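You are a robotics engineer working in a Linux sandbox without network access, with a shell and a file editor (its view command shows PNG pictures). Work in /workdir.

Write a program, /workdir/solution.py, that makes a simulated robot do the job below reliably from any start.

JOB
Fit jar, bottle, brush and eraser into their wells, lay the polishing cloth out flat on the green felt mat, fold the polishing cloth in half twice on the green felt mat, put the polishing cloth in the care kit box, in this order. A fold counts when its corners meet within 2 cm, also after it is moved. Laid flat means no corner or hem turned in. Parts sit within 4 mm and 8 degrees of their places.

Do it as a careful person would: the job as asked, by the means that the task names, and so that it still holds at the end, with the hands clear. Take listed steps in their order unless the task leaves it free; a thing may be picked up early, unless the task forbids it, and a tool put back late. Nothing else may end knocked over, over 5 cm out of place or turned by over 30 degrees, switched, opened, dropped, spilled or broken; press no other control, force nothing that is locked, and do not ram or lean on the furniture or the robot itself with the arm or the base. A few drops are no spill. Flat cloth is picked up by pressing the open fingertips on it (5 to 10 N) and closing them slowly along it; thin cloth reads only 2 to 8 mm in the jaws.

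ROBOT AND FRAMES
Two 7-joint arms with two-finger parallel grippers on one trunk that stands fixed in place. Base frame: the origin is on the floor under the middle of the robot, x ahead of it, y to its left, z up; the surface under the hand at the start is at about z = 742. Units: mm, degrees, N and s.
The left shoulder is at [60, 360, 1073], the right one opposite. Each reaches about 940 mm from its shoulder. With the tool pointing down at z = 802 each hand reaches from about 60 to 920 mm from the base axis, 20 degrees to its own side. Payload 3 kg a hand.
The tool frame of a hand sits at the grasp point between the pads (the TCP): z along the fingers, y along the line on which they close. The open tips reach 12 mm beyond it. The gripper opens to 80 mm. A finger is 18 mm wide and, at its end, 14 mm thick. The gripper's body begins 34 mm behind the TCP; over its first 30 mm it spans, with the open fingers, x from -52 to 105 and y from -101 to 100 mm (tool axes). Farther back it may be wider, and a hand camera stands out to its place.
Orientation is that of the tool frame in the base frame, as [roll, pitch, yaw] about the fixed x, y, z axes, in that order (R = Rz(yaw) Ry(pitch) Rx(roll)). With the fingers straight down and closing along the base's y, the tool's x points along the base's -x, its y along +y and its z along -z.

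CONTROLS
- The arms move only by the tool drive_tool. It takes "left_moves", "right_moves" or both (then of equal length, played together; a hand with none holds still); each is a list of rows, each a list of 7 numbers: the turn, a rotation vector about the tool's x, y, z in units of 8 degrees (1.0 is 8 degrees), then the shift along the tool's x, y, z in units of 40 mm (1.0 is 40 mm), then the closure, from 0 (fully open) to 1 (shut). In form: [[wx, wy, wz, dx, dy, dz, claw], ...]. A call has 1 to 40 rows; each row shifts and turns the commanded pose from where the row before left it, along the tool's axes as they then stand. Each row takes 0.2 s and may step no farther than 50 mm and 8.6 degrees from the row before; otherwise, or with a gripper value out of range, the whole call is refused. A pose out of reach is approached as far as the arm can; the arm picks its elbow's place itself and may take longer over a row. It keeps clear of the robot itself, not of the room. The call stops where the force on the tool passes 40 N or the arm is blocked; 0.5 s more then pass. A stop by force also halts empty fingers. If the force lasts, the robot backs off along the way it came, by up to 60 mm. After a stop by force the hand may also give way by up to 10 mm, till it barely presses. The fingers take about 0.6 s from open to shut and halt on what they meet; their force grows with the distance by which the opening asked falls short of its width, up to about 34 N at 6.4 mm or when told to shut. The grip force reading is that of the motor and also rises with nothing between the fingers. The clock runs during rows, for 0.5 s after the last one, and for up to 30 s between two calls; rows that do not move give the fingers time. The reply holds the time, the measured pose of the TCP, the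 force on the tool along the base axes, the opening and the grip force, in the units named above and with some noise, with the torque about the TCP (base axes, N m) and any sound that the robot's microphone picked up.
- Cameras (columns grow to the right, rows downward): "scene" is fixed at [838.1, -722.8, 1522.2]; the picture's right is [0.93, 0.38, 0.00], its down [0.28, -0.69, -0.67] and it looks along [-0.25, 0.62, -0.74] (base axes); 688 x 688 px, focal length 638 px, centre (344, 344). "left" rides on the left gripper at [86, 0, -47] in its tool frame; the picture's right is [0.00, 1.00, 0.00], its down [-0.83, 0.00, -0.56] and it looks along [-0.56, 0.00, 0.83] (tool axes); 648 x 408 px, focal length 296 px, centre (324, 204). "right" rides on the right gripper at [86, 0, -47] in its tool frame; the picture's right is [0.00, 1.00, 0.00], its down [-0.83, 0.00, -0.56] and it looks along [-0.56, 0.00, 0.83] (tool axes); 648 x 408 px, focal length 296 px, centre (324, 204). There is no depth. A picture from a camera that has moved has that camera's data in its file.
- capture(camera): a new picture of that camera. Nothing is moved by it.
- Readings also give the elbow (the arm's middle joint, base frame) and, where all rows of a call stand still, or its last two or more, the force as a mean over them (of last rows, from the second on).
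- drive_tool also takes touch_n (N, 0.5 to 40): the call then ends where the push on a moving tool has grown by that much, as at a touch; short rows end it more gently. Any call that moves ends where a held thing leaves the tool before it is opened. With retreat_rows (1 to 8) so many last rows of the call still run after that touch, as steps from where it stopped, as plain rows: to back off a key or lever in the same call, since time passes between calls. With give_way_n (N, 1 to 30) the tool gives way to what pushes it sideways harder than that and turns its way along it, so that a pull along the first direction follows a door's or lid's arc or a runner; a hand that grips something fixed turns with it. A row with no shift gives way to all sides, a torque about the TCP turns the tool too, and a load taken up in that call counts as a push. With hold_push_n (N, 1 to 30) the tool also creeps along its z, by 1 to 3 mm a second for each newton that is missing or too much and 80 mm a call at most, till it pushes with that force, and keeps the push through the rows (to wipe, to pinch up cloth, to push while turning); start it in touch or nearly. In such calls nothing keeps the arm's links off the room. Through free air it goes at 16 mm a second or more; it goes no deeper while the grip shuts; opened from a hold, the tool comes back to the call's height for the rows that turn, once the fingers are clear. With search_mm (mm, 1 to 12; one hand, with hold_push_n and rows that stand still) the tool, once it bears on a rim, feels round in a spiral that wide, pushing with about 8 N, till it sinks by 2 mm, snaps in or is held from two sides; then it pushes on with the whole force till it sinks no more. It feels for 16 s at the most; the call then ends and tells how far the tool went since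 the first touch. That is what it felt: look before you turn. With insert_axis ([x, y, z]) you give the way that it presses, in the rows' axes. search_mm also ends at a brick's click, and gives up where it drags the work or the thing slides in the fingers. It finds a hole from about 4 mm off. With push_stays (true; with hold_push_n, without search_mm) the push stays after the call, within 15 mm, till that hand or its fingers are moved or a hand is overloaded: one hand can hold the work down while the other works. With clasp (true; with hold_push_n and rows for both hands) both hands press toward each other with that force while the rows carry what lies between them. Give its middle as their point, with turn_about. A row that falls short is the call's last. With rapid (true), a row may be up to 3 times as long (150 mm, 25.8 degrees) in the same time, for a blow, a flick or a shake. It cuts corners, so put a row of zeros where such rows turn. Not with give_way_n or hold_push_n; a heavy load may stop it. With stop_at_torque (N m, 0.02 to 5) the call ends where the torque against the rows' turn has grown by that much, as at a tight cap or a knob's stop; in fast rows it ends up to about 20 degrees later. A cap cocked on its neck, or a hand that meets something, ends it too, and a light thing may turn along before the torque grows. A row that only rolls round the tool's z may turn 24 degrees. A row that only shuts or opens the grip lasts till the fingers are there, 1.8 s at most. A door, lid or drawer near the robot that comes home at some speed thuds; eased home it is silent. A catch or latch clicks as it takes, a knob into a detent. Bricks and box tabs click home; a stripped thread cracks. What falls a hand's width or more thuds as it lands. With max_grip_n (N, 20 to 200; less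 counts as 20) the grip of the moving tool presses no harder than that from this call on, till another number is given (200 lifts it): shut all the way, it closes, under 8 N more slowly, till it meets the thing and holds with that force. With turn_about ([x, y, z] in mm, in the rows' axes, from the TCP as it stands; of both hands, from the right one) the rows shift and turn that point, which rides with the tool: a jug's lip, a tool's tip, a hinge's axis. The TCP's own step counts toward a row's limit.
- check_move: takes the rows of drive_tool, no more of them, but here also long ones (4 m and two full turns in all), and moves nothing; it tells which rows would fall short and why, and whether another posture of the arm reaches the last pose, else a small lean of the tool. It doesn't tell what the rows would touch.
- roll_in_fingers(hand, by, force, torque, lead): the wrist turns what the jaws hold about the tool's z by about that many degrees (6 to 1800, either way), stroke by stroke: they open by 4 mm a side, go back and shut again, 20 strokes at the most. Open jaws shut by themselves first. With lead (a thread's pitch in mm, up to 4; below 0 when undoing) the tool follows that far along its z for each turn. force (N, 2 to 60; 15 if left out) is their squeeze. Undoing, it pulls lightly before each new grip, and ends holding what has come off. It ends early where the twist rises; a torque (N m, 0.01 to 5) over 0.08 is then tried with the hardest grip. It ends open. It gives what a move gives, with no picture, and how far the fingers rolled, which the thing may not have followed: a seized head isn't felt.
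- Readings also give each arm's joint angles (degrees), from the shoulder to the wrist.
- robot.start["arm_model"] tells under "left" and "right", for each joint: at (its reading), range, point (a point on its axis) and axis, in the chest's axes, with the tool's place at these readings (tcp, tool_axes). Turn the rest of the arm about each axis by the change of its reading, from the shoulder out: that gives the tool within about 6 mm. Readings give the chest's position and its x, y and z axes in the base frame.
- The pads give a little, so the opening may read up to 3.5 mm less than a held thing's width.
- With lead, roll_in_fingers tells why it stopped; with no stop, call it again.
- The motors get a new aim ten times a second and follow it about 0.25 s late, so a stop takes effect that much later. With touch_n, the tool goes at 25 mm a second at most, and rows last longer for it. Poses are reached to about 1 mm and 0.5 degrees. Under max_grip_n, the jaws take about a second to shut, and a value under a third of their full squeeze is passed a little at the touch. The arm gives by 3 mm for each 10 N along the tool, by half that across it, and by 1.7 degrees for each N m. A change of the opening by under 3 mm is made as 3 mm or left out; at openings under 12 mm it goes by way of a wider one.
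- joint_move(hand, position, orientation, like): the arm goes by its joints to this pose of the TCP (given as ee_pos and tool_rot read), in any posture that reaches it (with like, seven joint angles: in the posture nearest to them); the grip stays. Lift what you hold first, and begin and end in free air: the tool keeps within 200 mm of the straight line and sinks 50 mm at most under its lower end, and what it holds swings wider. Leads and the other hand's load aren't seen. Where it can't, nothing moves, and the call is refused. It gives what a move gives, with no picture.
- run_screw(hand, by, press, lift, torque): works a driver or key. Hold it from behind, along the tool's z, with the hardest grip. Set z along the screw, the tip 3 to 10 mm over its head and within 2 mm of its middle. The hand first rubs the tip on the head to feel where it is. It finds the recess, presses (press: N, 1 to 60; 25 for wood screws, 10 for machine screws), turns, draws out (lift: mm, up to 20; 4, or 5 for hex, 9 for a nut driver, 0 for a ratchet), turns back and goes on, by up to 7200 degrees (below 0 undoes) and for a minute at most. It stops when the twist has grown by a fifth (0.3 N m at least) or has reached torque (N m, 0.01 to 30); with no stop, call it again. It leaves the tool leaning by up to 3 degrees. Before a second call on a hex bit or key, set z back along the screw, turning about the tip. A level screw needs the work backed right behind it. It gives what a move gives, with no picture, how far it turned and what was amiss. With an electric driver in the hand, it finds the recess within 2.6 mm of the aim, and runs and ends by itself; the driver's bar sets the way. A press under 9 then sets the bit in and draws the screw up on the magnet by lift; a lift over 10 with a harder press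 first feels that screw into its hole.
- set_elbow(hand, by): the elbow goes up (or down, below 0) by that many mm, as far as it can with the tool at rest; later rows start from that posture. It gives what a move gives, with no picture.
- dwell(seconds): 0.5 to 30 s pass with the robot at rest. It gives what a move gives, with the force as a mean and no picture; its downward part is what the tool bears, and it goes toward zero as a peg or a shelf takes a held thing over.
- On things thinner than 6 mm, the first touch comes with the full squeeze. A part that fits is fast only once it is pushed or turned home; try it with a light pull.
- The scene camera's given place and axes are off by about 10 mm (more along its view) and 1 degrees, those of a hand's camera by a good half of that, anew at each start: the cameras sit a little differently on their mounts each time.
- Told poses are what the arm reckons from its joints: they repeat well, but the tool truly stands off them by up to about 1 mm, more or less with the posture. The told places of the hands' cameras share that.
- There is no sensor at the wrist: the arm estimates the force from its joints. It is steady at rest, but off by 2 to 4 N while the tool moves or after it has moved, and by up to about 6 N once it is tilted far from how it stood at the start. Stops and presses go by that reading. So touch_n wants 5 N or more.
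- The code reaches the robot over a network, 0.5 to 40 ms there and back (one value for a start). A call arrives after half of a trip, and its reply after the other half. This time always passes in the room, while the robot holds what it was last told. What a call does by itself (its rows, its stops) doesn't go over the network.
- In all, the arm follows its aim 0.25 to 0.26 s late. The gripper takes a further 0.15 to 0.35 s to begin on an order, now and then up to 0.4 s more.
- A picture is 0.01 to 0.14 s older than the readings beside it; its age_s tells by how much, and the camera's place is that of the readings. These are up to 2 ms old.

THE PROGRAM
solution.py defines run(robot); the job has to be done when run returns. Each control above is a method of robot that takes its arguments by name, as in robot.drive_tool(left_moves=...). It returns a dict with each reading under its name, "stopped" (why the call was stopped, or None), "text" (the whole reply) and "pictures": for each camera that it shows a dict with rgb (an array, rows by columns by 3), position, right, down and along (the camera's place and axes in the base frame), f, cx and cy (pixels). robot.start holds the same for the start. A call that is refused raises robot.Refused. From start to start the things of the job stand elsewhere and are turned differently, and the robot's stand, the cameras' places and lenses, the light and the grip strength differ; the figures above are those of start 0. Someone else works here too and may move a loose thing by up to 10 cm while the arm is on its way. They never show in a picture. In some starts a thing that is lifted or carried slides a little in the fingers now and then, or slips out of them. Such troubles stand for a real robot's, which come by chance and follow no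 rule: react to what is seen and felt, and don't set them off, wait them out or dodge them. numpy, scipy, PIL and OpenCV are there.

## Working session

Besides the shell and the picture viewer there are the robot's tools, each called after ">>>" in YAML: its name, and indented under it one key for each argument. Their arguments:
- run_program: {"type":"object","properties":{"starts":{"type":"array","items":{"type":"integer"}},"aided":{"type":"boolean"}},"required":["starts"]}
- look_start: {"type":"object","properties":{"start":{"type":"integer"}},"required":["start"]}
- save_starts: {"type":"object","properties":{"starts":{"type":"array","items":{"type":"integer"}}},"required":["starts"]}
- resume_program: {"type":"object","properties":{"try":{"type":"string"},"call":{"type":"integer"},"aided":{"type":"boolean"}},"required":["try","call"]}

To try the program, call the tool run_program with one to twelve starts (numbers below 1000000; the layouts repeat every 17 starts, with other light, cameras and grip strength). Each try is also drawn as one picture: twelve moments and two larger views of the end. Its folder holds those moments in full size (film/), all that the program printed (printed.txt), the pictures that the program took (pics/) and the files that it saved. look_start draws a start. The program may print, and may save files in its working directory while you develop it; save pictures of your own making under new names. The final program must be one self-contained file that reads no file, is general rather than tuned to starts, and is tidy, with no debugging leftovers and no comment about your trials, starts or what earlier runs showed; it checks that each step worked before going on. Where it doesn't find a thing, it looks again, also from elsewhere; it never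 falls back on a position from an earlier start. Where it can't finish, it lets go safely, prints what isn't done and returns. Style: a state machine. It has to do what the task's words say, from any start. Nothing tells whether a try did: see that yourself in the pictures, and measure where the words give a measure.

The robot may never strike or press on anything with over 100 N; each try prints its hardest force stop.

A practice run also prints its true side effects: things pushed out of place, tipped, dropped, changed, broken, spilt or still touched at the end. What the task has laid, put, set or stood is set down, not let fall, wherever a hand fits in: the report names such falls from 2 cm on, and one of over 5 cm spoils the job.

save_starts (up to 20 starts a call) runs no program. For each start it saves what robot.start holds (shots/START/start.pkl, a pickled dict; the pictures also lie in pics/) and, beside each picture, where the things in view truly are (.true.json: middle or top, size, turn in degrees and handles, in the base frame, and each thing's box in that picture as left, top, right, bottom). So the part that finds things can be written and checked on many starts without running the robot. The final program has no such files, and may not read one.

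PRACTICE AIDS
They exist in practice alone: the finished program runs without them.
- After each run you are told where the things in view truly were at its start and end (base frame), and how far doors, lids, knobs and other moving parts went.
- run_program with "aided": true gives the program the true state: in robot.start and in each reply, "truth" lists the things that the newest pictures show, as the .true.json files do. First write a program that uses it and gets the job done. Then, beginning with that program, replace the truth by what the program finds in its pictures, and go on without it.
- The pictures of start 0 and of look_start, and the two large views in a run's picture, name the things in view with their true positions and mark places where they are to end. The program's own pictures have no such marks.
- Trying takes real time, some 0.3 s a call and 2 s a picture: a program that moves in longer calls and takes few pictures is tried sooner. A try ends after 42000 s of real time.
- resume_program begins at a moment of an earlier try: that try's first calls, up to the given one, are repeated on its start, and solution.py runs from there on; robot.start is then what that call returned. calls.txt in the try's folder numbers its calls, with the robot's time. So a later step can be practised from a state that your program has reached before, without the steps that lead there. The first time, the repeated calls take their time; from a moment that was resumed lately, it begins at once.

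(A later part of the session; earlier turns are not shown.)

```bash
cd /workdir && ls && wc -l m_*.py dev.py && cat m_head.py m_motion.py m_things.py
```

```text
__pycache__
dev.py
geo.py
lib0.py
m_head.py
m_job.py
m_main.py
m_motion.py
m_plan.py
m_things.py
m_vision.py
mont.py
pics
rect.py
runs
shots
solution.py
start0
t_plan.py
tv.py
tv2.py
tv3.py
tv4.py
v
v2.sh
vw.py
zm.py
   11 m_head.py
  296 m_job.py
   23 m_main.py
  168 m_motion.py
  149 m_plan.py
   81 m_things.py
  359 m_vision.py
  174 dev.py
 1261 total
import math
from collections import Counter
from dataclasses import dataclass
from functools import cache, cached_property

import cv2
import numpy as np
from scipy import ndimage
from scipy.optimize import least_squares
from scipy.spatial.transform import Rotation

# ---------------------------------------------------------------------------
# Poses and motion
#
# A pose is [x, y, z, yaw, pitch, roll]. All zero angles: fingers down, closing
# along the base's y, camera on the robot's side. Pitch swings the fingertips
# away from the camera, roll swings them to the left.
# ---------------------------------------------------------------------------

HANDS = ("left", "right")
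FINGERS_DOWN = np.diag([-1.0, 1.0, -1.0])
FULL_OPENING = 80.0
TIP_LENGTH = 12.0
TRAVEL_Z = 890.0
UP = np.array([0.0, 0.0, 1.0])


def vec(*values):
    return np.array(values, float)


def unit(v):
    return v / (np.linalg.norm(v, axis=-1, keepdims=True) + 1e-9)


def heading(degrees):
    return vec(math.cos(math.radians(degrees)), math.sin(math.radians(degrees)))


def bearing(v):
    return math.degrees(math.atan2(v[1], v[0]))


def wrap(degrees, period=360.0):
    return (degrees + period / 2) % period - period / 2


def turned(yaw, pitch=0.0, roll=0.0):
    return Rotation.from_euler("ZYX", [yaw, -pitch, roll], degrees=True).as_matrix()


def tool_axes(pose):
    return turned(*pose[3:]) @ FINGERS_DOWN


def pose_from(position, axes, near_yaw):
    yaw, pitch, roll = Rotation.from_matrix(axes @ FINGERS_DOWN).as_euler("ZYX", degrees=True)
    return vec(*position, near_yaw + wrap(yaw - near_yaw), -pitch, roll)


def raised(pose, by):
    return pose + vec(0, 0, by, 0, 0, 0)


def at_height(pose, z):
    return raised(pose, z - pose[2])


class Arms:
    """Drives both arms through base-frame poses and keeps their last readings."""

    def __init__(self, robot):
        self.robot = robot
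        self.reading = robot.start
        self.aim = {hand: np.zeros(6) for hand in HANDS}
        self.aim = {hand: self.pose(hand) for hand in HANDS}
        self.gap = {hand: self.opening(hand) for hand in HANDS}

    def pose(self, hand):
        axes = Rotation.from_euler("xyz", self.reading[hand + "_tool_rot"], degrees=True).as_matrix()
        return pose_from(self.reading[hand + "_ee_pos"], axes, self.aim[hand][3])

    def opening(self, hand):
        return self.reading[hand + "_opening"]

    def force(self, hand):
        return np.array(self.reading[hand + "_force"], float)

    def rows(self, start, poses, gaps):
        rows = []
        for pose, gap in zip(poses, gaps):
            axes = tool_axes(start)
            turn = Rotation.from_matrix(axes.T @ tool_axes(pose)).as_rotvec(degrees=True) / 8
            shift = axes.T @ (pose[:3] - start[:3]) / 40
            rows.append([*turn.tolist(), *shift.tolist(), float(np.clip(1 - gap / FULL_OPENING, 0, 1))])
            start = pose
        return rows

    def play(self, paths, gaps=None, **options):
        """Runs one pose a row for each hand in paths. Returns why it stopped, or None."""
        count = len(next(iter(paths.values())))
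        gaps = {hand: np.broadcast_to((gaps or {}).get(hand, self.gap[hand]), count) for hand in paths}
        for first in range(0, count, 40):
            part = slice(first, first + 40)
            moves = {hand + "_moves": self.rows(self.aim[hand], paths[hand][part], gaps[hand][part])
                     for hand in paths}
            self.reading = self.robot.drive_tool(**moves, **options)
            stopped = self.reading["stopped"] or ("out of reach" in self.reading["text"] and "out of reach")
            for hand in paths:
                self.aim[hand] = np.array(paths[hand][part][-1], float)
                self.gap[hand] = float(gaps[hand][part][-1])
                if stopped or "hold_push_n" in options:
                    self.aim[hand] = self.pose(hand)
                    self.aim[hand][2] -= 0.3 * max(0.0, self.force(hand)[2])
            if stopped:
                return stopped
        return None

    def move(self, routes, step=45.0, turn=8.0, rest=1, gaps=None, **options):
        """Moves hands along straight legs, in step with each other; routes holds each hand's waypoints."""
        routes = {hand: np.vstack([self.aim[hand], route]) for hand, route in routes.items()}
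        paths = {hand: [] for hand in routes}
        for leg in range(len(next(iter(routes.values()))) - 1):
            changes = [route[leg + 1] - route[leg] for route in routes.values()]
            count = max(max(np.linalg.norm(c[:3]) / step, np.linalg.norm(c[3:]) / turn) for c in changes)
            count = math.ceil(count - 1e-6)
            for hand, route in routes.items():
                paths[hand] += list(np.linspace(route[leg], route[leg + 1], count + 1)[1:])
        for hand, path in paths.items():
            path += [routes[hand][-1]] * (rest if path else max(rest, 1))
        return self.play(paths, gaps, **options)

    def go(self, hand, *waypoints, gap=None, **options):
        return self.move({hand: waypoints}, gaps=None if gap is None else {hand: gap}, **options)

    def travel(self, targets, gaps=None, height=TRAVEL_Z):
        """Brings empty hands to their targets: up, across and down."""
        self.move({hand: [at_height(self.aim[hand], max(self.aim[hand][2], height))] for hand in targets}, step=35)
        for hand in targets:
            self.aim[hand] = self.pose(hand)
        above = {hand: [at_height(pose, max(pose[2], height))] for hand, pose in targets.items()}
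        if self.move(above, gaps=gaps):
            self.move(above, gaps=gaps)
        if any(pose[2] < height for pose in targets.values()):
            self.move({hand: [pose] for hand, pose in targets.items()}, step=35)

    def set_gap(self, gaps, rows=1, **options):
        """Opens or shuts fingers evenly over so many rows, with the tools at rest."""
        ramps = {hand: np.linspace(min(self.opening(hand), FULL_OPENING), gap, rows + 1)[1:]
                 for hand, gap in gaps.items()}
        return self.play({hand: [self.aim[hand]] * rows for hand in gaps}, ramps, **options)

    def home_in(self, hand, pose, point=(0, 0, 0), tolerance=0.4, tries=5):
        """Corrects the aim until a point (tool frame) of the measured pose is over its place at pose."""
        wanted = pose[:3] + tool_axes(pose) @ point
        for _ in range(tries):
            now = self.pose(hand)
            miss = vec(*(wanted - now[:3] - tool_axes(now) @ point), *(pose[3:] - now[3:]))
            if np.linalg.norm(miss[:2]) < tolerance and abs(miss[3]) < 0.4:
                break
            self.go(hand, self.aim[hand] + miss * vec(0.8, 0.8, 0.5, 0.8, 0.3, 0.3), rest=1)
        return np.linalg.norm(miss[:2])


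SHOULDERS = {"left": vec(60, 360, 1073), "right": vec(60, -360, 1073)}
WRIST_REACH = 706.0
YAW_RANGE = {"left": (-195.0, 105.0), "right": (-105.0, 195.0)}


def reach_margin(hand, pose):
    """How far (mm) the wrist is from full stretch; negative too where the last joint runs out."""
    along = tool_axes(pose)[:, 2]
    outward = pose[:3] - 207 * along - SHOULDERS[hand]
    wrist = outward - 88 * unit(outward - along * (outward @ along))
    low, high = YAW_RANGE[hand]
    twist = pose[3] - bearing(outward)
    return min(WRIST_REACH - np.linalg.norm(wrist), 2 * (twist - low), 2 * (high - twist))


# ---------------------------------------------------------------------------
# The things of the job
# ---------------------------------------------------------------------------

MAT_Z = 742.0
MAT_SIZE = (420.0, 900.0)
BOX_SIZE = (286.0, 206.0)
BOX_INSIDE = (280.0, 200.0)
BOX_TOP = 768.0
INSERT_TOP = 764.0
WELL_FLOOR = 750.0
TRAY_FLOOR = 746.0
TRAY_CENTRE = (-39.0, 0.0)
TRAY_SIZE = (200.0, 198.0)
WELL_PLAY = 1.2


class Frame:
    """Place and orientation of a rigid thing."""

    def __init__(self, origin, axes):
        self.origin, self.axes = np.array(origin, float), axes

    @staticmethod
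    def upright(x, y, z, yaw):
        return Frame((x, y, z), turned(yaw))

    @staticmethod
    def of_tool(pose):
        return Frame(pose[:3], tool_axes(pose))

    def __call__(self, points):
        return np.asarray(points, float) @ self.axes.T + self.origin

    def __matmul__(self, other):
        return Frame(self(other.origin), self.axes @ other.axes)

    def inverse(self):
        return Frame(-self.origin @ self.axes, self.axes.T)

    def nudged(self, change):
        """Shifted along (mm) and turned about (degrees) its own axes."""
        return self @ Frame(change[:3], Rotation.from_rotvec(change[3:6], degrees=True).as_matrix())

    def as_pose(self, near_yaw):
        return pose_from(self.origin, self.axes, near_yaw)

    @property
    def yaw(self):
        return bearing(self.axes[:, 0])

    @property
    def tilt(self):
        return math.degrees(math.acos(min(1.0, self.axes[2, 2])))


@dataclass(frozen=True)
class Part:
    """A part's own frame has its origin in the middle of its foot, x along its length."""
    name: str
    size: tuple
    round: bool
    well: tuple
    grip_height: float
    grip_turn: float
    grip_shifts: tuple
    pitches: tuple

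    @property
    def span(self):
        return self.size[0] if self.grip_turn else self.size[1]

    def seat(self, box):
        return box @ Frame.upright(*self.well, WELL_FLOOR - MAT_Z, 90)


JAR = Part("jar", (50, 50, 43), True, (102, 66), 35, 0, (0,), (0, 10, 20))
BOTTLE = Part("bottle", (34, 34, 92), True, (102, 8), 62, 0, (0,), (0, 10, 20))
BRUSH = Part("brush", (72, 28, 36), False, (118, -58), 33, 0, (-12, -18), (0, 10, 20))
ERASER = Part("eraser", (50, 18, 32), False, (80, -58), 35, 90, (0,), (28, -30))
PARTS = (JAR, BOTTLE, BRUSH, ERASER)
```

```bash
cd /workdir && cat m_plan.py m_vision.py
```

```text
# ---------------------------------------------------------------------------
# Room for the hand
# ---------------------------------------------------------------------------


def lattice(xs, ys, zs):
    return np.stack(np.meshgrid(xs, ys, zs), -1).reshape(-1, 3).astype(float)


HAND_BODY = np.vstack([lattice((-22, 0, 22), np.linspace(-101, 101, 17), (-34, -55, -80)),
                       lattice((-52, -37), np.linspace(-20, 20, 4), (-34, -70)),
                       lattice(np.linspace(40, 105, 6), np.linspace(-22, 22, 5), (-34,))])


def finger_points(gap):
    half = np.vstack([lattice((-9, 0, 9), (gap / 2, gap / 2 + 14), (TIP_LENGTH, 0)),
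                      lattice((-11, 11), (gap / 2 + 20,), (-14,)), lattice((-13, 13), (gap / 2 + 32,), (-30,))])
    return np.vstack([half, half * (1, -1, 1)])


@dataclass
class Obstacle:
    """An upright prism with a rounded rectangle for its footprint."""
    place: Frame
    half: tuple
    radius: float
    top: float

    @staticmethod
    def of_part(part, place):
        length, width, height = part.size
        if place.tilt > 30:
            centre = place((0, 0, height / 2))
            return Obstacle(Frame.upright(*centre, 0), (0, 0), math.hypot(length, height) / 2, centre[2] + width)
        half, radius = ((0, 0), width / 2) if part.round else ((length / 2, width / 2), 0)
        return Obstacle(place, half, radius, place.origin[2] + height)

    def beside(self, points):
        local = np.abs(self.place.inverse()(points)[..., :2]) - self.half
        return np.linalg.norm(np.maximum(local, 0), axis=-1) - self.radius

    def distance(self, points):
        return np.maximum(self.beside(points), points[..., 2] - self.top)


def box_obstacles(box):
    length, width = BOX_SIZE
    walls = [((side * length / 2, 0), (0, width / 2)) for side in (-1, 1)]
    walls += [((0, side * width / 2), (length / 2, 0)) for side in (-1, 1)]
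    return [Obstacle(box @ Frame.upright(*middle, 0, 0), half, 3, BOX_TOP) for middle, half in walls] + [
        Obstacle(box @ Frame.upright(101, 0, 0, 0), (40, width / 2), 0, INSERT_TOP),
        Obstacle(box, (length / 2, width / 2), 0, TRAY_FLOOR)]


def clearance(points, obstacles):
    return min(obstacle.distance(points).min() for obstacle in obstacles)


def hand_clearance(pose, gap, obstacles):
    points = Frame.of_tool(pose)(np.vstack([HAND_BODY, finger_points(gap)]))
    return min(clearance(points, obstacles), points[:, 2].min() - MAT_Z)


def open_gap(part):
    return min(FULL_OPENING, part.span + 22)


def grips(part, place):
    """Ways to hold a standing part: each the part's place and the tool's frame on it."""
    turns = range(0, 360, 15) if part.round else (0, 180)
    for turn in turns:
        side = place @ Frame.upright(0, 0, 0, turn)
        for shift in part.grip_shifts:
            for pitch in part.pitches:
                yield side, Frame.of_tool(vec(shift, 0, part.grip_height, part.grip_turn, pitch, 0))


def reachable_pose(hand, tool):
    """The tool frame as a pose whose yaw lies in the middle of the hand's range."""
    return tool.as_pose(bearing(tool.origin - SHOULDERS[hand]) + sum(YAW_RANGE[hand]) / 2)


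def ease(hand, pose, gap, obstacles, room):
    """How comfortable a pose is; below zero where it can't be taken."""
    return min(reach_margin(hand, pose) / 30, (hand_clearance(pose, gap, obstacles) - room) / (2 * room), 1.0)


def best_release(hand, part, grip, goal, obstacles, from_yaw):
    """The easiest pose that stands a part, held by grip, on goal."""
    choices = []
    for turn in range(0, 360, 15 if part.round else 180):
        pose = reachable_pose(hand, goal @ Frame.upright(0, 0, 0, turn) @ grip)
        comfort = ease(hand, pose, part.span + 6, obstacles, 1.5)
        choices.append((comfort - abs(pose[3] - from_yaw) / 2000, pose))
    return max(choices, key=lambda choice: choice[0])


def best_transfer(hand, part, place, goal, obstacles):
    """The grasp pose and the grip that make both taking and setting down easiest, or None."""
    choices = []
    for side, grip in grips(part, place):
        grasp = reachable_pose(hand, side @ grip)
        taking = ease(hand, grasp, open_gap(part), obstacles, 4.0)
        if taking > 0:
            outward = bearing(grasp[:2] - SHOULDERS[hand][:2])
            choices.append((taking - abs(grasp[4]) / 200 - abs(grasp[3] - outward) / 2000, grasp, side, grip))
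    best = None
    for taking, grasp, side, grip in sorted(choices, key=lambda choice: -choice[0])[:24]:
        setting, _ = best_release(hand, part, grip, goal, obstacles, grasp[3])
        if setting > -0.1 and (best is None or taking + setting > best[0]):
            best = (taking + setting, grasp, side, grip)
    return best and best[1:]


def look_pose(hand, target, height, yaw, pitches=(-20, -10, 0, 10, 20)):
    """A pose at that height from which the hand's camera sees target above the fingers."""
    for pitch in pitches:
        axes = tool_axes(vec(0, 0, 0, yaw, pitch, 0))
        lens, ray = axes @ (86, 0, -47), axes @ (-0.44, 0, 0.9)
        position = vec(*target, MAT_Z) - ray * (MAT_Z - height - lens[2]) / ray[2] - lens
        pose = vec(*position, yaw, pitch, 0)
        if reach_margin(hand, pose) > 8:
            break
    return pose


def low_route(hand, start, end, cargo, obstacles):
    """Poses from over start to over end that keep a load (points in the tool frame) as low as things allow."""
    body = np.vstack([HAND_BODY, finger_points(50), cargo])
    middle = (start[:2] + end[:2]) / 2
    best = None
    for via in [middle] + [middle + (dx, dy) for dx in (-180, -120, -60, 60, 120) for dy in (-120, 0, 120)]:
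        legs = [(start[:2], via), (via, end[:2])]
        places = np.vstack([np.linspace(a, b, 2 + int(np.linalg.norm(b - a) / 12))[:-1] for a, b in legs] + [end[:2]])
        poses = np.linspace(start, end, len(places))
        poses[:, :2] = places
        if min(reach_margin(hand, pose) for pose in poses) < min(0, reach_margin(hand, start), reach_margin(hand, end)) - 3:
            continue
        points = np.array([Frame.of_tool(pose)(body) for pose in poses])
        lifts = MAT_Z + 6 - points[..., 2].min(axis=1)
        for obstacle in obstacles:
            lifts = np.maximum(lifts, ((obstacle.top + 6 - points[..., 2]) * (obstacle.beside(points) < 12)).max(axis=1))
        apart = np.abs(np.subtract.outer(*[np.arange(len(poses))] * 2))
        heights = (poses[:, 2] + lifts - 14 * np.maximum(apart - 1, 0)).max(axis=1)
        cost = np.sum(heights - start[2] + 10)
        if best is None or cost < best[0]:
            poses[:, 2] = heights
            best = cost, poses
    return best[1] if best else np.array([at_height(start, TRAVEL_Z + 20), at_height(end, TRAVEL_Z + 20)])
# ---------------------------------------------------------------------------
# Pictures
# ---------------------------------------------------------------------------

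ORANGE, YELLOW, GREEN, PALE, DARK, FELT, GLARE = (1 << bit for bit in range(7))


class Camera:
    """What has been learnt about a hand camera: its white, and how it sits on its mount."""

    def __init__(self):
        self.white = None
        self.mount = Frame.upright(0, 0, 0, 0)

    def balance(self, views):
        pixels = np.vstack([view.rgb[:270:3, ::3].reshape(-1, 3) for view in views]).astype(float)
        top = pixels.max(axis=1)
        pixels = pixels[(pixels.min(axis=1) > 0.75 * top) & (top < 250)]
        light = pixels.sum(axis=1)
        self.white = np.median(pixels[light >= np.percentile(light, 70)], axis=0)


class View:
    """One picture of a hand camera, with the tool's frame and opening at that moment."""

    def __init__(self, camera, picture, tool, opening):
        self.camera, self.tool, self.opening = camera, tool, opening
        self.rgb = picture["rgb"]
        self.told = Frame(picture["position"], np.array([picture[k] for k in ("right", "down", "along")]).T)
        self.focal, self.centre = picture["f"], vec(picture["cx"] - 0.5, picture["cy"] - 0.5)

    @property
    def frame(self):
        return self.told @ self.camera.mount

    def project(self, points, frame=None):
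        local = (frame or self.frame).inverse()(points)
        return local[..., :2] / np.maximum(local[..., 2:], 1.0) * self.focal + self.centre

    def ground(self, pixels, z):
        """Where the rays through pixels meet the level z."""
        rays = np.insert((pixels - self.centre) / self.focal, 2, 1.0, axis=-1) @ self.frame.axes.T
        return self.frame.origin + rays * (z - self.frame.origin[2]) / np.minimum(rays[..., 2:], -0.05)

    @cached_property
    def colours(self):
        return cv2.GaussianBlur((self.rgb / self.camera.white).astype(np.float32), (0, 0), 0.7)

    @cached_property
    def classes(self):
        hue, saturation, value = cv2.split(cv2.cvtColor(cv2.GaussianBlur(self.colours, (0, 0), 1.0), cv2.COLOR_RGB2HSV))
        strong = (saturation > 0.27) & (value > 0.1)
        return (ORANGE * (strong & (hue < 36)) + YELLOW * (strong & (hue > 35) & (hue < 75))
                + GREEN * (strong & (hue > 146) & (hue < 175)) + PALE * ((saturation < 0.15) & (value > 0.5))
                + GLARE * ((value > 1.2) | (self.rgb.max(axis=2) > 250)) + DARK * (value < 0.3)
                + FELT * ((hue > 75) & (hue < 175) & (value < 0.72) & (saturation > 0.03)))

    @property
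    def clear(self):
        """The part of the picture that the fingers leave free."""
        mask = np.ones(self.rgb.shape[:2], np.uint8)
        for finger in finger_points(self.opening).reshape(2, -1, 3):
            hull = cv2.convexHull(self.project(self.tool(finger)).astype(np.int32))
            cv2.fillConvexPoly(mask, hull, 0)
        return cv2.erode(mask, np.ones((9, 9)), borderValue=0) > 0

    def lookup(self, image, pixels):
        column = np.clip(pixels[..., 0] + 0.5, 0, image.shape[1] - 1).astype(int)
        row = np.clip(pixels[..., 1] + 0.5, 0, image.shape[0] - 1).astype(int)
        return image[row, column]


# ---------------------------------------------------------------------------
# Finding things by their colours
# ---------------------------------------------------------------------------


@dataclass
class Probes:
    """Points in a thing's frame that should (or, around it, should not) show some colour classes."""
    points: np.ndarray
    classes: np.ndarray
    inside: np.ndarray
    normals: np.ndarray = None

    @staticmethod
    def flat(*groups):
        return Probes(np.vstack([points for points, _, _ in groups]),
                      np.concatenate([[classes] * len(points) for points, classes, _ in groups]),
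                      np.concatenate([[inside] * len(points) for points, _, inside in groups]))

    def agreement(self, views, origins, axes):
        """How well the pictures agree, from 0 to 1, with the thing standing at each of origins."""
        hits, seen, facing = np.zeros((3, 2, len(origins)))
        points = origins[:, None] + self.points @ axes.T
        for view in views:
            weights = np.ones(points.shape[:2])
            if self.normals is not None:
                frontal = np.sum(unit(view.frame.origin - points) * (self.normals @ axes.T), axis=-1)
                weights = np.where(self.inside, np.maximum(frontal - 0.15, 0), np.abs(frontal) < 0.3)
            pixels = view.project(points)
            shown = weights * view.lookup(view.clear, pixels)
            right = shown * ((view.lookup(view.classes, pixels) & self.classes > 0) == self.inside)
            for k, group in enumerate((self.inside, ~self.inside)):
                hits[k] += right[:, group].sum(axis=1)
                seen[k] += shown[:, group].sum(axis=1)
                facing[k] += weights[:, group].sum(axis=1) / len(views)
        return np.prod(hits / (np.maximum(seen, 0.6 * facing) + 1e-9), axis=0)

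    def search(self, views, origins, attitudes):
        """The best agreement and its frame among origins and attitudes."""
        best = (0.0, None)
        for axes in attitudes:
            for first in range(0, len(origins), 2000):
                scores = self.agreement(views, origins[first:first + 2000], axes)
                if scores.max() > best[0]:
                    best = (scores.max(), Frame(origins[first + scores.argmax()], axes))
        return best


def around(centre, reach, step):
    steps = np.arange(-reach, reach + 1e-6, step)
    return lattice(centre[0] + steps, centre[1] + steps, (centre[2],))


def rectangle(centre, size, z, spacing, margin=0.0):
    """Points along a rectangle's sides, counter-clockwise, and their tangents."""
    corners = np.array([(1, -1), (1, 1), (-1, 1), (-1, -1), (1, -1)]) * np.array(size) / 2 + centre
    points, tangents = [], []
    for start, end in zip(corners, corners[1:]):
        length = np.linalg.norm(end - start)
        for along in np.linspace(margin + spacing / 4, length - margin - spacing / 4, max(2, round(length / spacing))):
            points.append((*(start + unit(end - start) * along), z))
            tangents.append((*unit(end - start), 0))
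    return np.array(points), np.array(tangents)


def circle(centre, radius, z, count):
    angles = np.arange(count) * 2 * np.pi / count
    spokes = np.c_[np.cos(angles), np.sin(angles), 0 * angles]
    return vec(*centre, z) + radius * spokes, np.cross(UP, spokes)


def find_mat(views):
    probes = Probes.flat((rectangle((0, 0), np.subtract(MAT_SIZE, 30), 0, 40)[0], FELT, True),
                         (rectangle((0, 0), np.add(MAT_SIZE, 30), 0, 40)[0], FELT, False))
    return probes.search(views, around((720, 0, MAT_Z), 300, 10), [turned(yaw) for yaw in (0, -4, 4, -8, 8)])


def find_box(views, mat):
    floor = lattice(np.linspace(-125, 50, 6), np.linspace(-85, 85, 6), (TRAY_FLOOR - MAT_Z,))
    insert = rectangle((101, 0), (66, 190), INSERT_TOP - MAT_Z, 25)[0]
    walls = rectangle((0, 0), np.add(BOX_SIZE, 2), BOX_TOP - MAT_Z - 4, 12)[0]
    probes = Probes.flat((np.vstack([floor, insert]), PALE, True), (walls, PALE, False))
    score, box = probes.search(views, mat(around((0, -280, 0), 200, 8)), [turned(yaw) for yaw in range(-30, 31, 6)])
    if box is None:
        return score, box
    return probes.search(views, around(box.origin, 9, 1.5), [turned(box.yaw + yaw) for yaw in range(-4, 5)])


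# ---------------------------------------------------------------------------
# Measuring things by their edges
# ---------------------------------------------------------------------------


@dataclass
class Model:
    """A thing to fit. outline(view, place) gives edge points and tangents in the thing's frame."""
    place: Frame
    outline: object
    freedom: tuple
    darker_inside: bool = False
    support: float = 0.0


def mat_outline(view, place):
    return rectangle((0, 0), MAT_SIZE, 0, 14, margin=6)


def box_outline(seated):
    """The rims of the empty wells, and the lines where the dark walls meet the tray's pale floor."""
    level = INSERT_TOP - MAT_Z
    rims = [circle(part.well, (part.size[0] + WELL_PLAY) / 2, level, 36) if part.round else
            rectangle(part.well, np.add(part.size[1::-1], WELL_PLAY), level, 4, margin=2)
            for part in PARTS if part not in seated]
    walls, tangents = rectangle((0, 0), BOX_INSIDE, 0, 14, margin=20)
    walls, tangents = walls[walls[:, 0] < 35], tangents[walls[:, 0] < 35]

    def outline(view, place):
        from_inside = np.sum((place.inverse()(view.frame.origin) - walls) * np.cross(UP, tangents), axis=1) > 0
        lines = walls + np.where(from_inside, TRAY_FLOOR - MAT_Z, BOX_TOP - MAT_Z)[:, None] * UP, -tangents
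        return tuple(np.vstack(column) for column in zip(lines, *rims))
    return outline


def find_edges(view, model, reach):
    """Searches across a model's outline. Returns the model's points, the pixels found and their normals."""
    points, tangents = model.outline(view, model.place)
    pixels = view.project(model.place(points))
    forward = view.project(model.place(points + tangents)) - pixels
    shown = view.lookup(view.clear, pixels)
    points, pixels, forward = points[shown], pixels[shown], forward[shown]
    if not len(points):
        return points, pixels, pixels, 0
    scale = view.focal / np.linalg.norm(model.place(points) - view.frame.origin, axis=1)
    forward = unit(forward)
    outward = forward[:, ::-1] * (-1, 1)
    widest = max(3.0, reach * scale.max())
    offsets = np.arange(-widest - 2, widest + 2.01, 0.25)
    across = (pixels[:, None] + offsets[:, None] * outward[:, None]).astype(np.float32)
    profile = sum(cv2.remap(view.colours, across + (shift * forward[:, None]).astype(np.float32), None,
                            cv2.INTER_LINEAR, borderMode=cv2.BORDER_REPLICATE) for shift in (-2, -1, 0, 1, 2)) / 5
    slope = 4 * ndimage.gaussian_filter1d(profile, 2.5, axis=1, order=1)
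    grey = slope.mean(axis=2)
    tint = np.linalg.norm(slope - grey[..., None], axis=2)
    strength = grey if model.darker_inside else np.hypot(grey, 3 * tint)
    limit = np.maximum(3.0, reach * scale)[:, None]
    peaks = (strength >= ndimage.maximum_filter1d(strength, 3, axis=1)) & (np.abs(offsets) < limit)
    best = np.argmax(strength * peaks * (1 - 0.6 * (offsets / limit) ** 2), axis=1)
    good = (strength * peaks)[np.arange(len(best)), best] > 0.015
    found = pixels + offsets[best][:, None] * outward
    return points[good], found[good], outward[good], len(points)


def fit(models, views, reaches, cameras=()):
    """Moves models, and the mounts of cameras, till their outlines lie on the edges in views."""
    anchors = [model.place for model in models] + [camera.mount for camera in cameras]
    freedom = np.array([model.freedom for model in models] + [(6, 6, 6, 0.7, 0.7, 0.7)] * len(cameras), float)
    free = freedom > 0

    def apply(values):
        changes = np.zeros(freedom.shape)
        changes[free] = values * freedom[free]
        frames = [anchor.nudged(change) for anchor, change in zip(anchors, changes)]
        for model, frame in zip(models, frames):
            model.place = frame
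        for camera, frame in zip(cameras, frames[len(models):]):
            camera.mount = frame

    def misses(model, view, points, pixels, normals, count):
        return np.sum((view.project(model.place(points)) - pixels) * normals, axis=1)

    def residuals(values):
        apply(values)
        return np.concatenate([misses(*sighting) for sighting in sightings] + [0.3 * values])

    values = np.zeros(free.sum())
    for reach in reaches:
        sightings = [(model, view, *find_edges(view, model, reach)) for model in models for view in views]
        values = least_squares(residuals, values, loss="cauchy", f_scale=max(0.5, reach / 3), max_nfev=15).x
        apply(values)
    for model in models:
        own = [sighting for sighting in sightings if sighting[0] is model]
        model.support = sum(np.sum(np.abs(misses(*s)) < 1.2) for s in own) / max(20, sum(s[-1] for s in own))


# ---------------------------------------------------------------------------
# The looks of the parts
# ---------------------------------------------------------------------------


@dataclass(frozen=True)
class Band:
    """A slice of a part in one colour: a prism with rounded corners and rounded lower and upper edges."""
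    low: float
    high: float
    length: float
    width: float
    corner: float
    roundings: tuple
    colour: int

    def ring(self, z, inset=0.0, count=48):
        angles = (np.arange(count) + 0.5) * 2 * np.pi / count
        spokes = np.c_[np.cos(angles), np.sin(angles), 0 * angles]
        core = vec(self.length / 2 - self.corner, self.width / 2 - self.corner, 0)
        return np.sign(spokes) * core + spokes * (self.corner - inset) + z * UP

    @cached_property
    def vertices(self):
        under, over = self.roundings
        arc = [(1 - math.sin(angle), 1 - math.cos(angle)) for angle in np.radians((0, 30, 60, 90))]
        return np.vstack([self.ring(self.low + under * rise, under * inset) for rise, inset in arc]
                         + [self.ring(self.high - over * rise, over * inset) for rise, inset in arc])

    def side(self, z, inset=0.0):
        """Evenly spread points round the side, and their normals."""
        points, tangents = resample(self.ring(z, inset), 8.0)
        return points, np.cross(tangents, UP)


LOOKS = {
    JAR: (Band(0, 29.6, 50.4, 50.4, 25.2, (2.2, 0), ORANGE), Band(29.6, 43, 50, 50, 25, (0, 1.4), YELLOW)),
    BOTTLE: (Band(0, 17.2, 34, 34, 17, (3.2, 0), PALE), Band(17.2, 60.3, 34.4, 34.4, 17.2, (0, 0), GREEN),
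             Band(60.3, 74.4, 34.2, 34.2, 17.1, (0, 9), PALE), Band(74.4, 92, 24.4, 24.4, 12.2, (0, 1.1), GREEN)),
    BRUSH: (Band(0, 20.5, 68, 24, 2, (0, 0), DARK), Band(20.5, 36, 72.2, 28, 4.6, (0.8, 4), ORANGE)),
    ERASER: (Band(0, 32, 50.3, 18.5, 2.3, (2.3, 2.3), YELLOW),),
}


def resample(loop, spacing):
    """Evenly spaced points and tangents along a closed polygon."""
    loop = np.vstack([loop, loop[:1]])
    legs = np.diff(loop, axis=0)
    run = np.concatenate([[0], np.cumsum(np.linalg.norm(legs, axis=1))])
    stations = np.arange(spacing / 2, run[-1], spacing)
    leg = np.searchsorted(run, stations) - 1
    return loop[leg] + unit(legs[leg]) * (stations - run[leg])[:, None], unit(legs[leg])


def part_outline(part):
    """The outlines of a part's bands, less what the bands nearer to the camera hide."""
    def outline(view, place):
        bands, hulls, edges = LOOKS[part], [], []
        eye = place.inverse()(view.frame.origin)[2]
        for band in bands:
            pixels = view.project(place(band.vertices)).astype(np.float32)
            order = cv2.convexHull(pixels, returnPoints=False)[:, 0]
            hulls.append(pixels[order])
            edges.append(resample(band.vertices[order], 2.0))
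        for k, (points, tangents) in enumerate(edges):
            nearer = hulls[k + 1:] * bool(eye > bands[k].high) + hulls[:k] * bool(eye < bands[k].low)
            bare = [all(cv2.pointPolygonTest(hull, pixel.tolist(), True) < -1 for hull in nearer)
                    for pixel in view.project(place(points))]
            edges[k] = points[bare], tangents[bare]
        return tuple(np.vstack(column) for column in zip(*edges))
    return outline


@cache
def part_probes(part):
    bands, groups = LOOKS[part], []
    top = bands[-1]
    for band in bands:
        for z in np.linspace(band.low, band.high, 2 + math.ceil((band.high - band.low) / 12))[1:-1]:
            groups.append((*band.side(z), band.colour, True))
            groups.append((*band.side(z, -5), top.colour, False))
    for inset in (3, top.width / 3):
        face = top.side(top.high, inset)[0]
        groups.append((face, np.tile(UP, (len(face), 1)), top.colour | GLARE * (part is JAR), True))
    for z, rise, band in ((top.high + 3.5, 1, top), (-3.5, -1, bands[0])):
        rim, normals = band.side(z, -3.5)
        groups += [(rim, unit(normals + slope * rise * UP), top.colour, False) for slope in (0.4, 1, 2.5)]
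    probes = Probes.flat(*[(points, colour, inside) for points, _, colour, inside in groups])
    probes.normals = np.vstack([normals for _, normals, _, _ in groups])
    return probes


def find_part(part, views, spots):
    """Looks for a part standing on one of spots. Returns how well the pictures agree, and its place."""
    colour = LOOKS[part][-1].colour
    tops = [view.project(spots + (part.size[2] - 2) * UP) for view in views]
    likely = np.any([view.lookup(view.clear & (view.classes & colour > 0), top) for view, top in zip(views, tops)], axis=0)
    yaws = (0,) if part.round else range(0, 180, 15)
    score, place = part_probes(part).search(views, spots[likely], [turned(yaw) for yaw in yaws])
    if place is None:
        return score, place
    yaws = (0,) if part.round else (-8, -4, 0, 4, 8)
    return part_probes(part).search(views, around(place.origin, 4, 1), [turned(place.yaw + yaw) for yaw in yaws])
```

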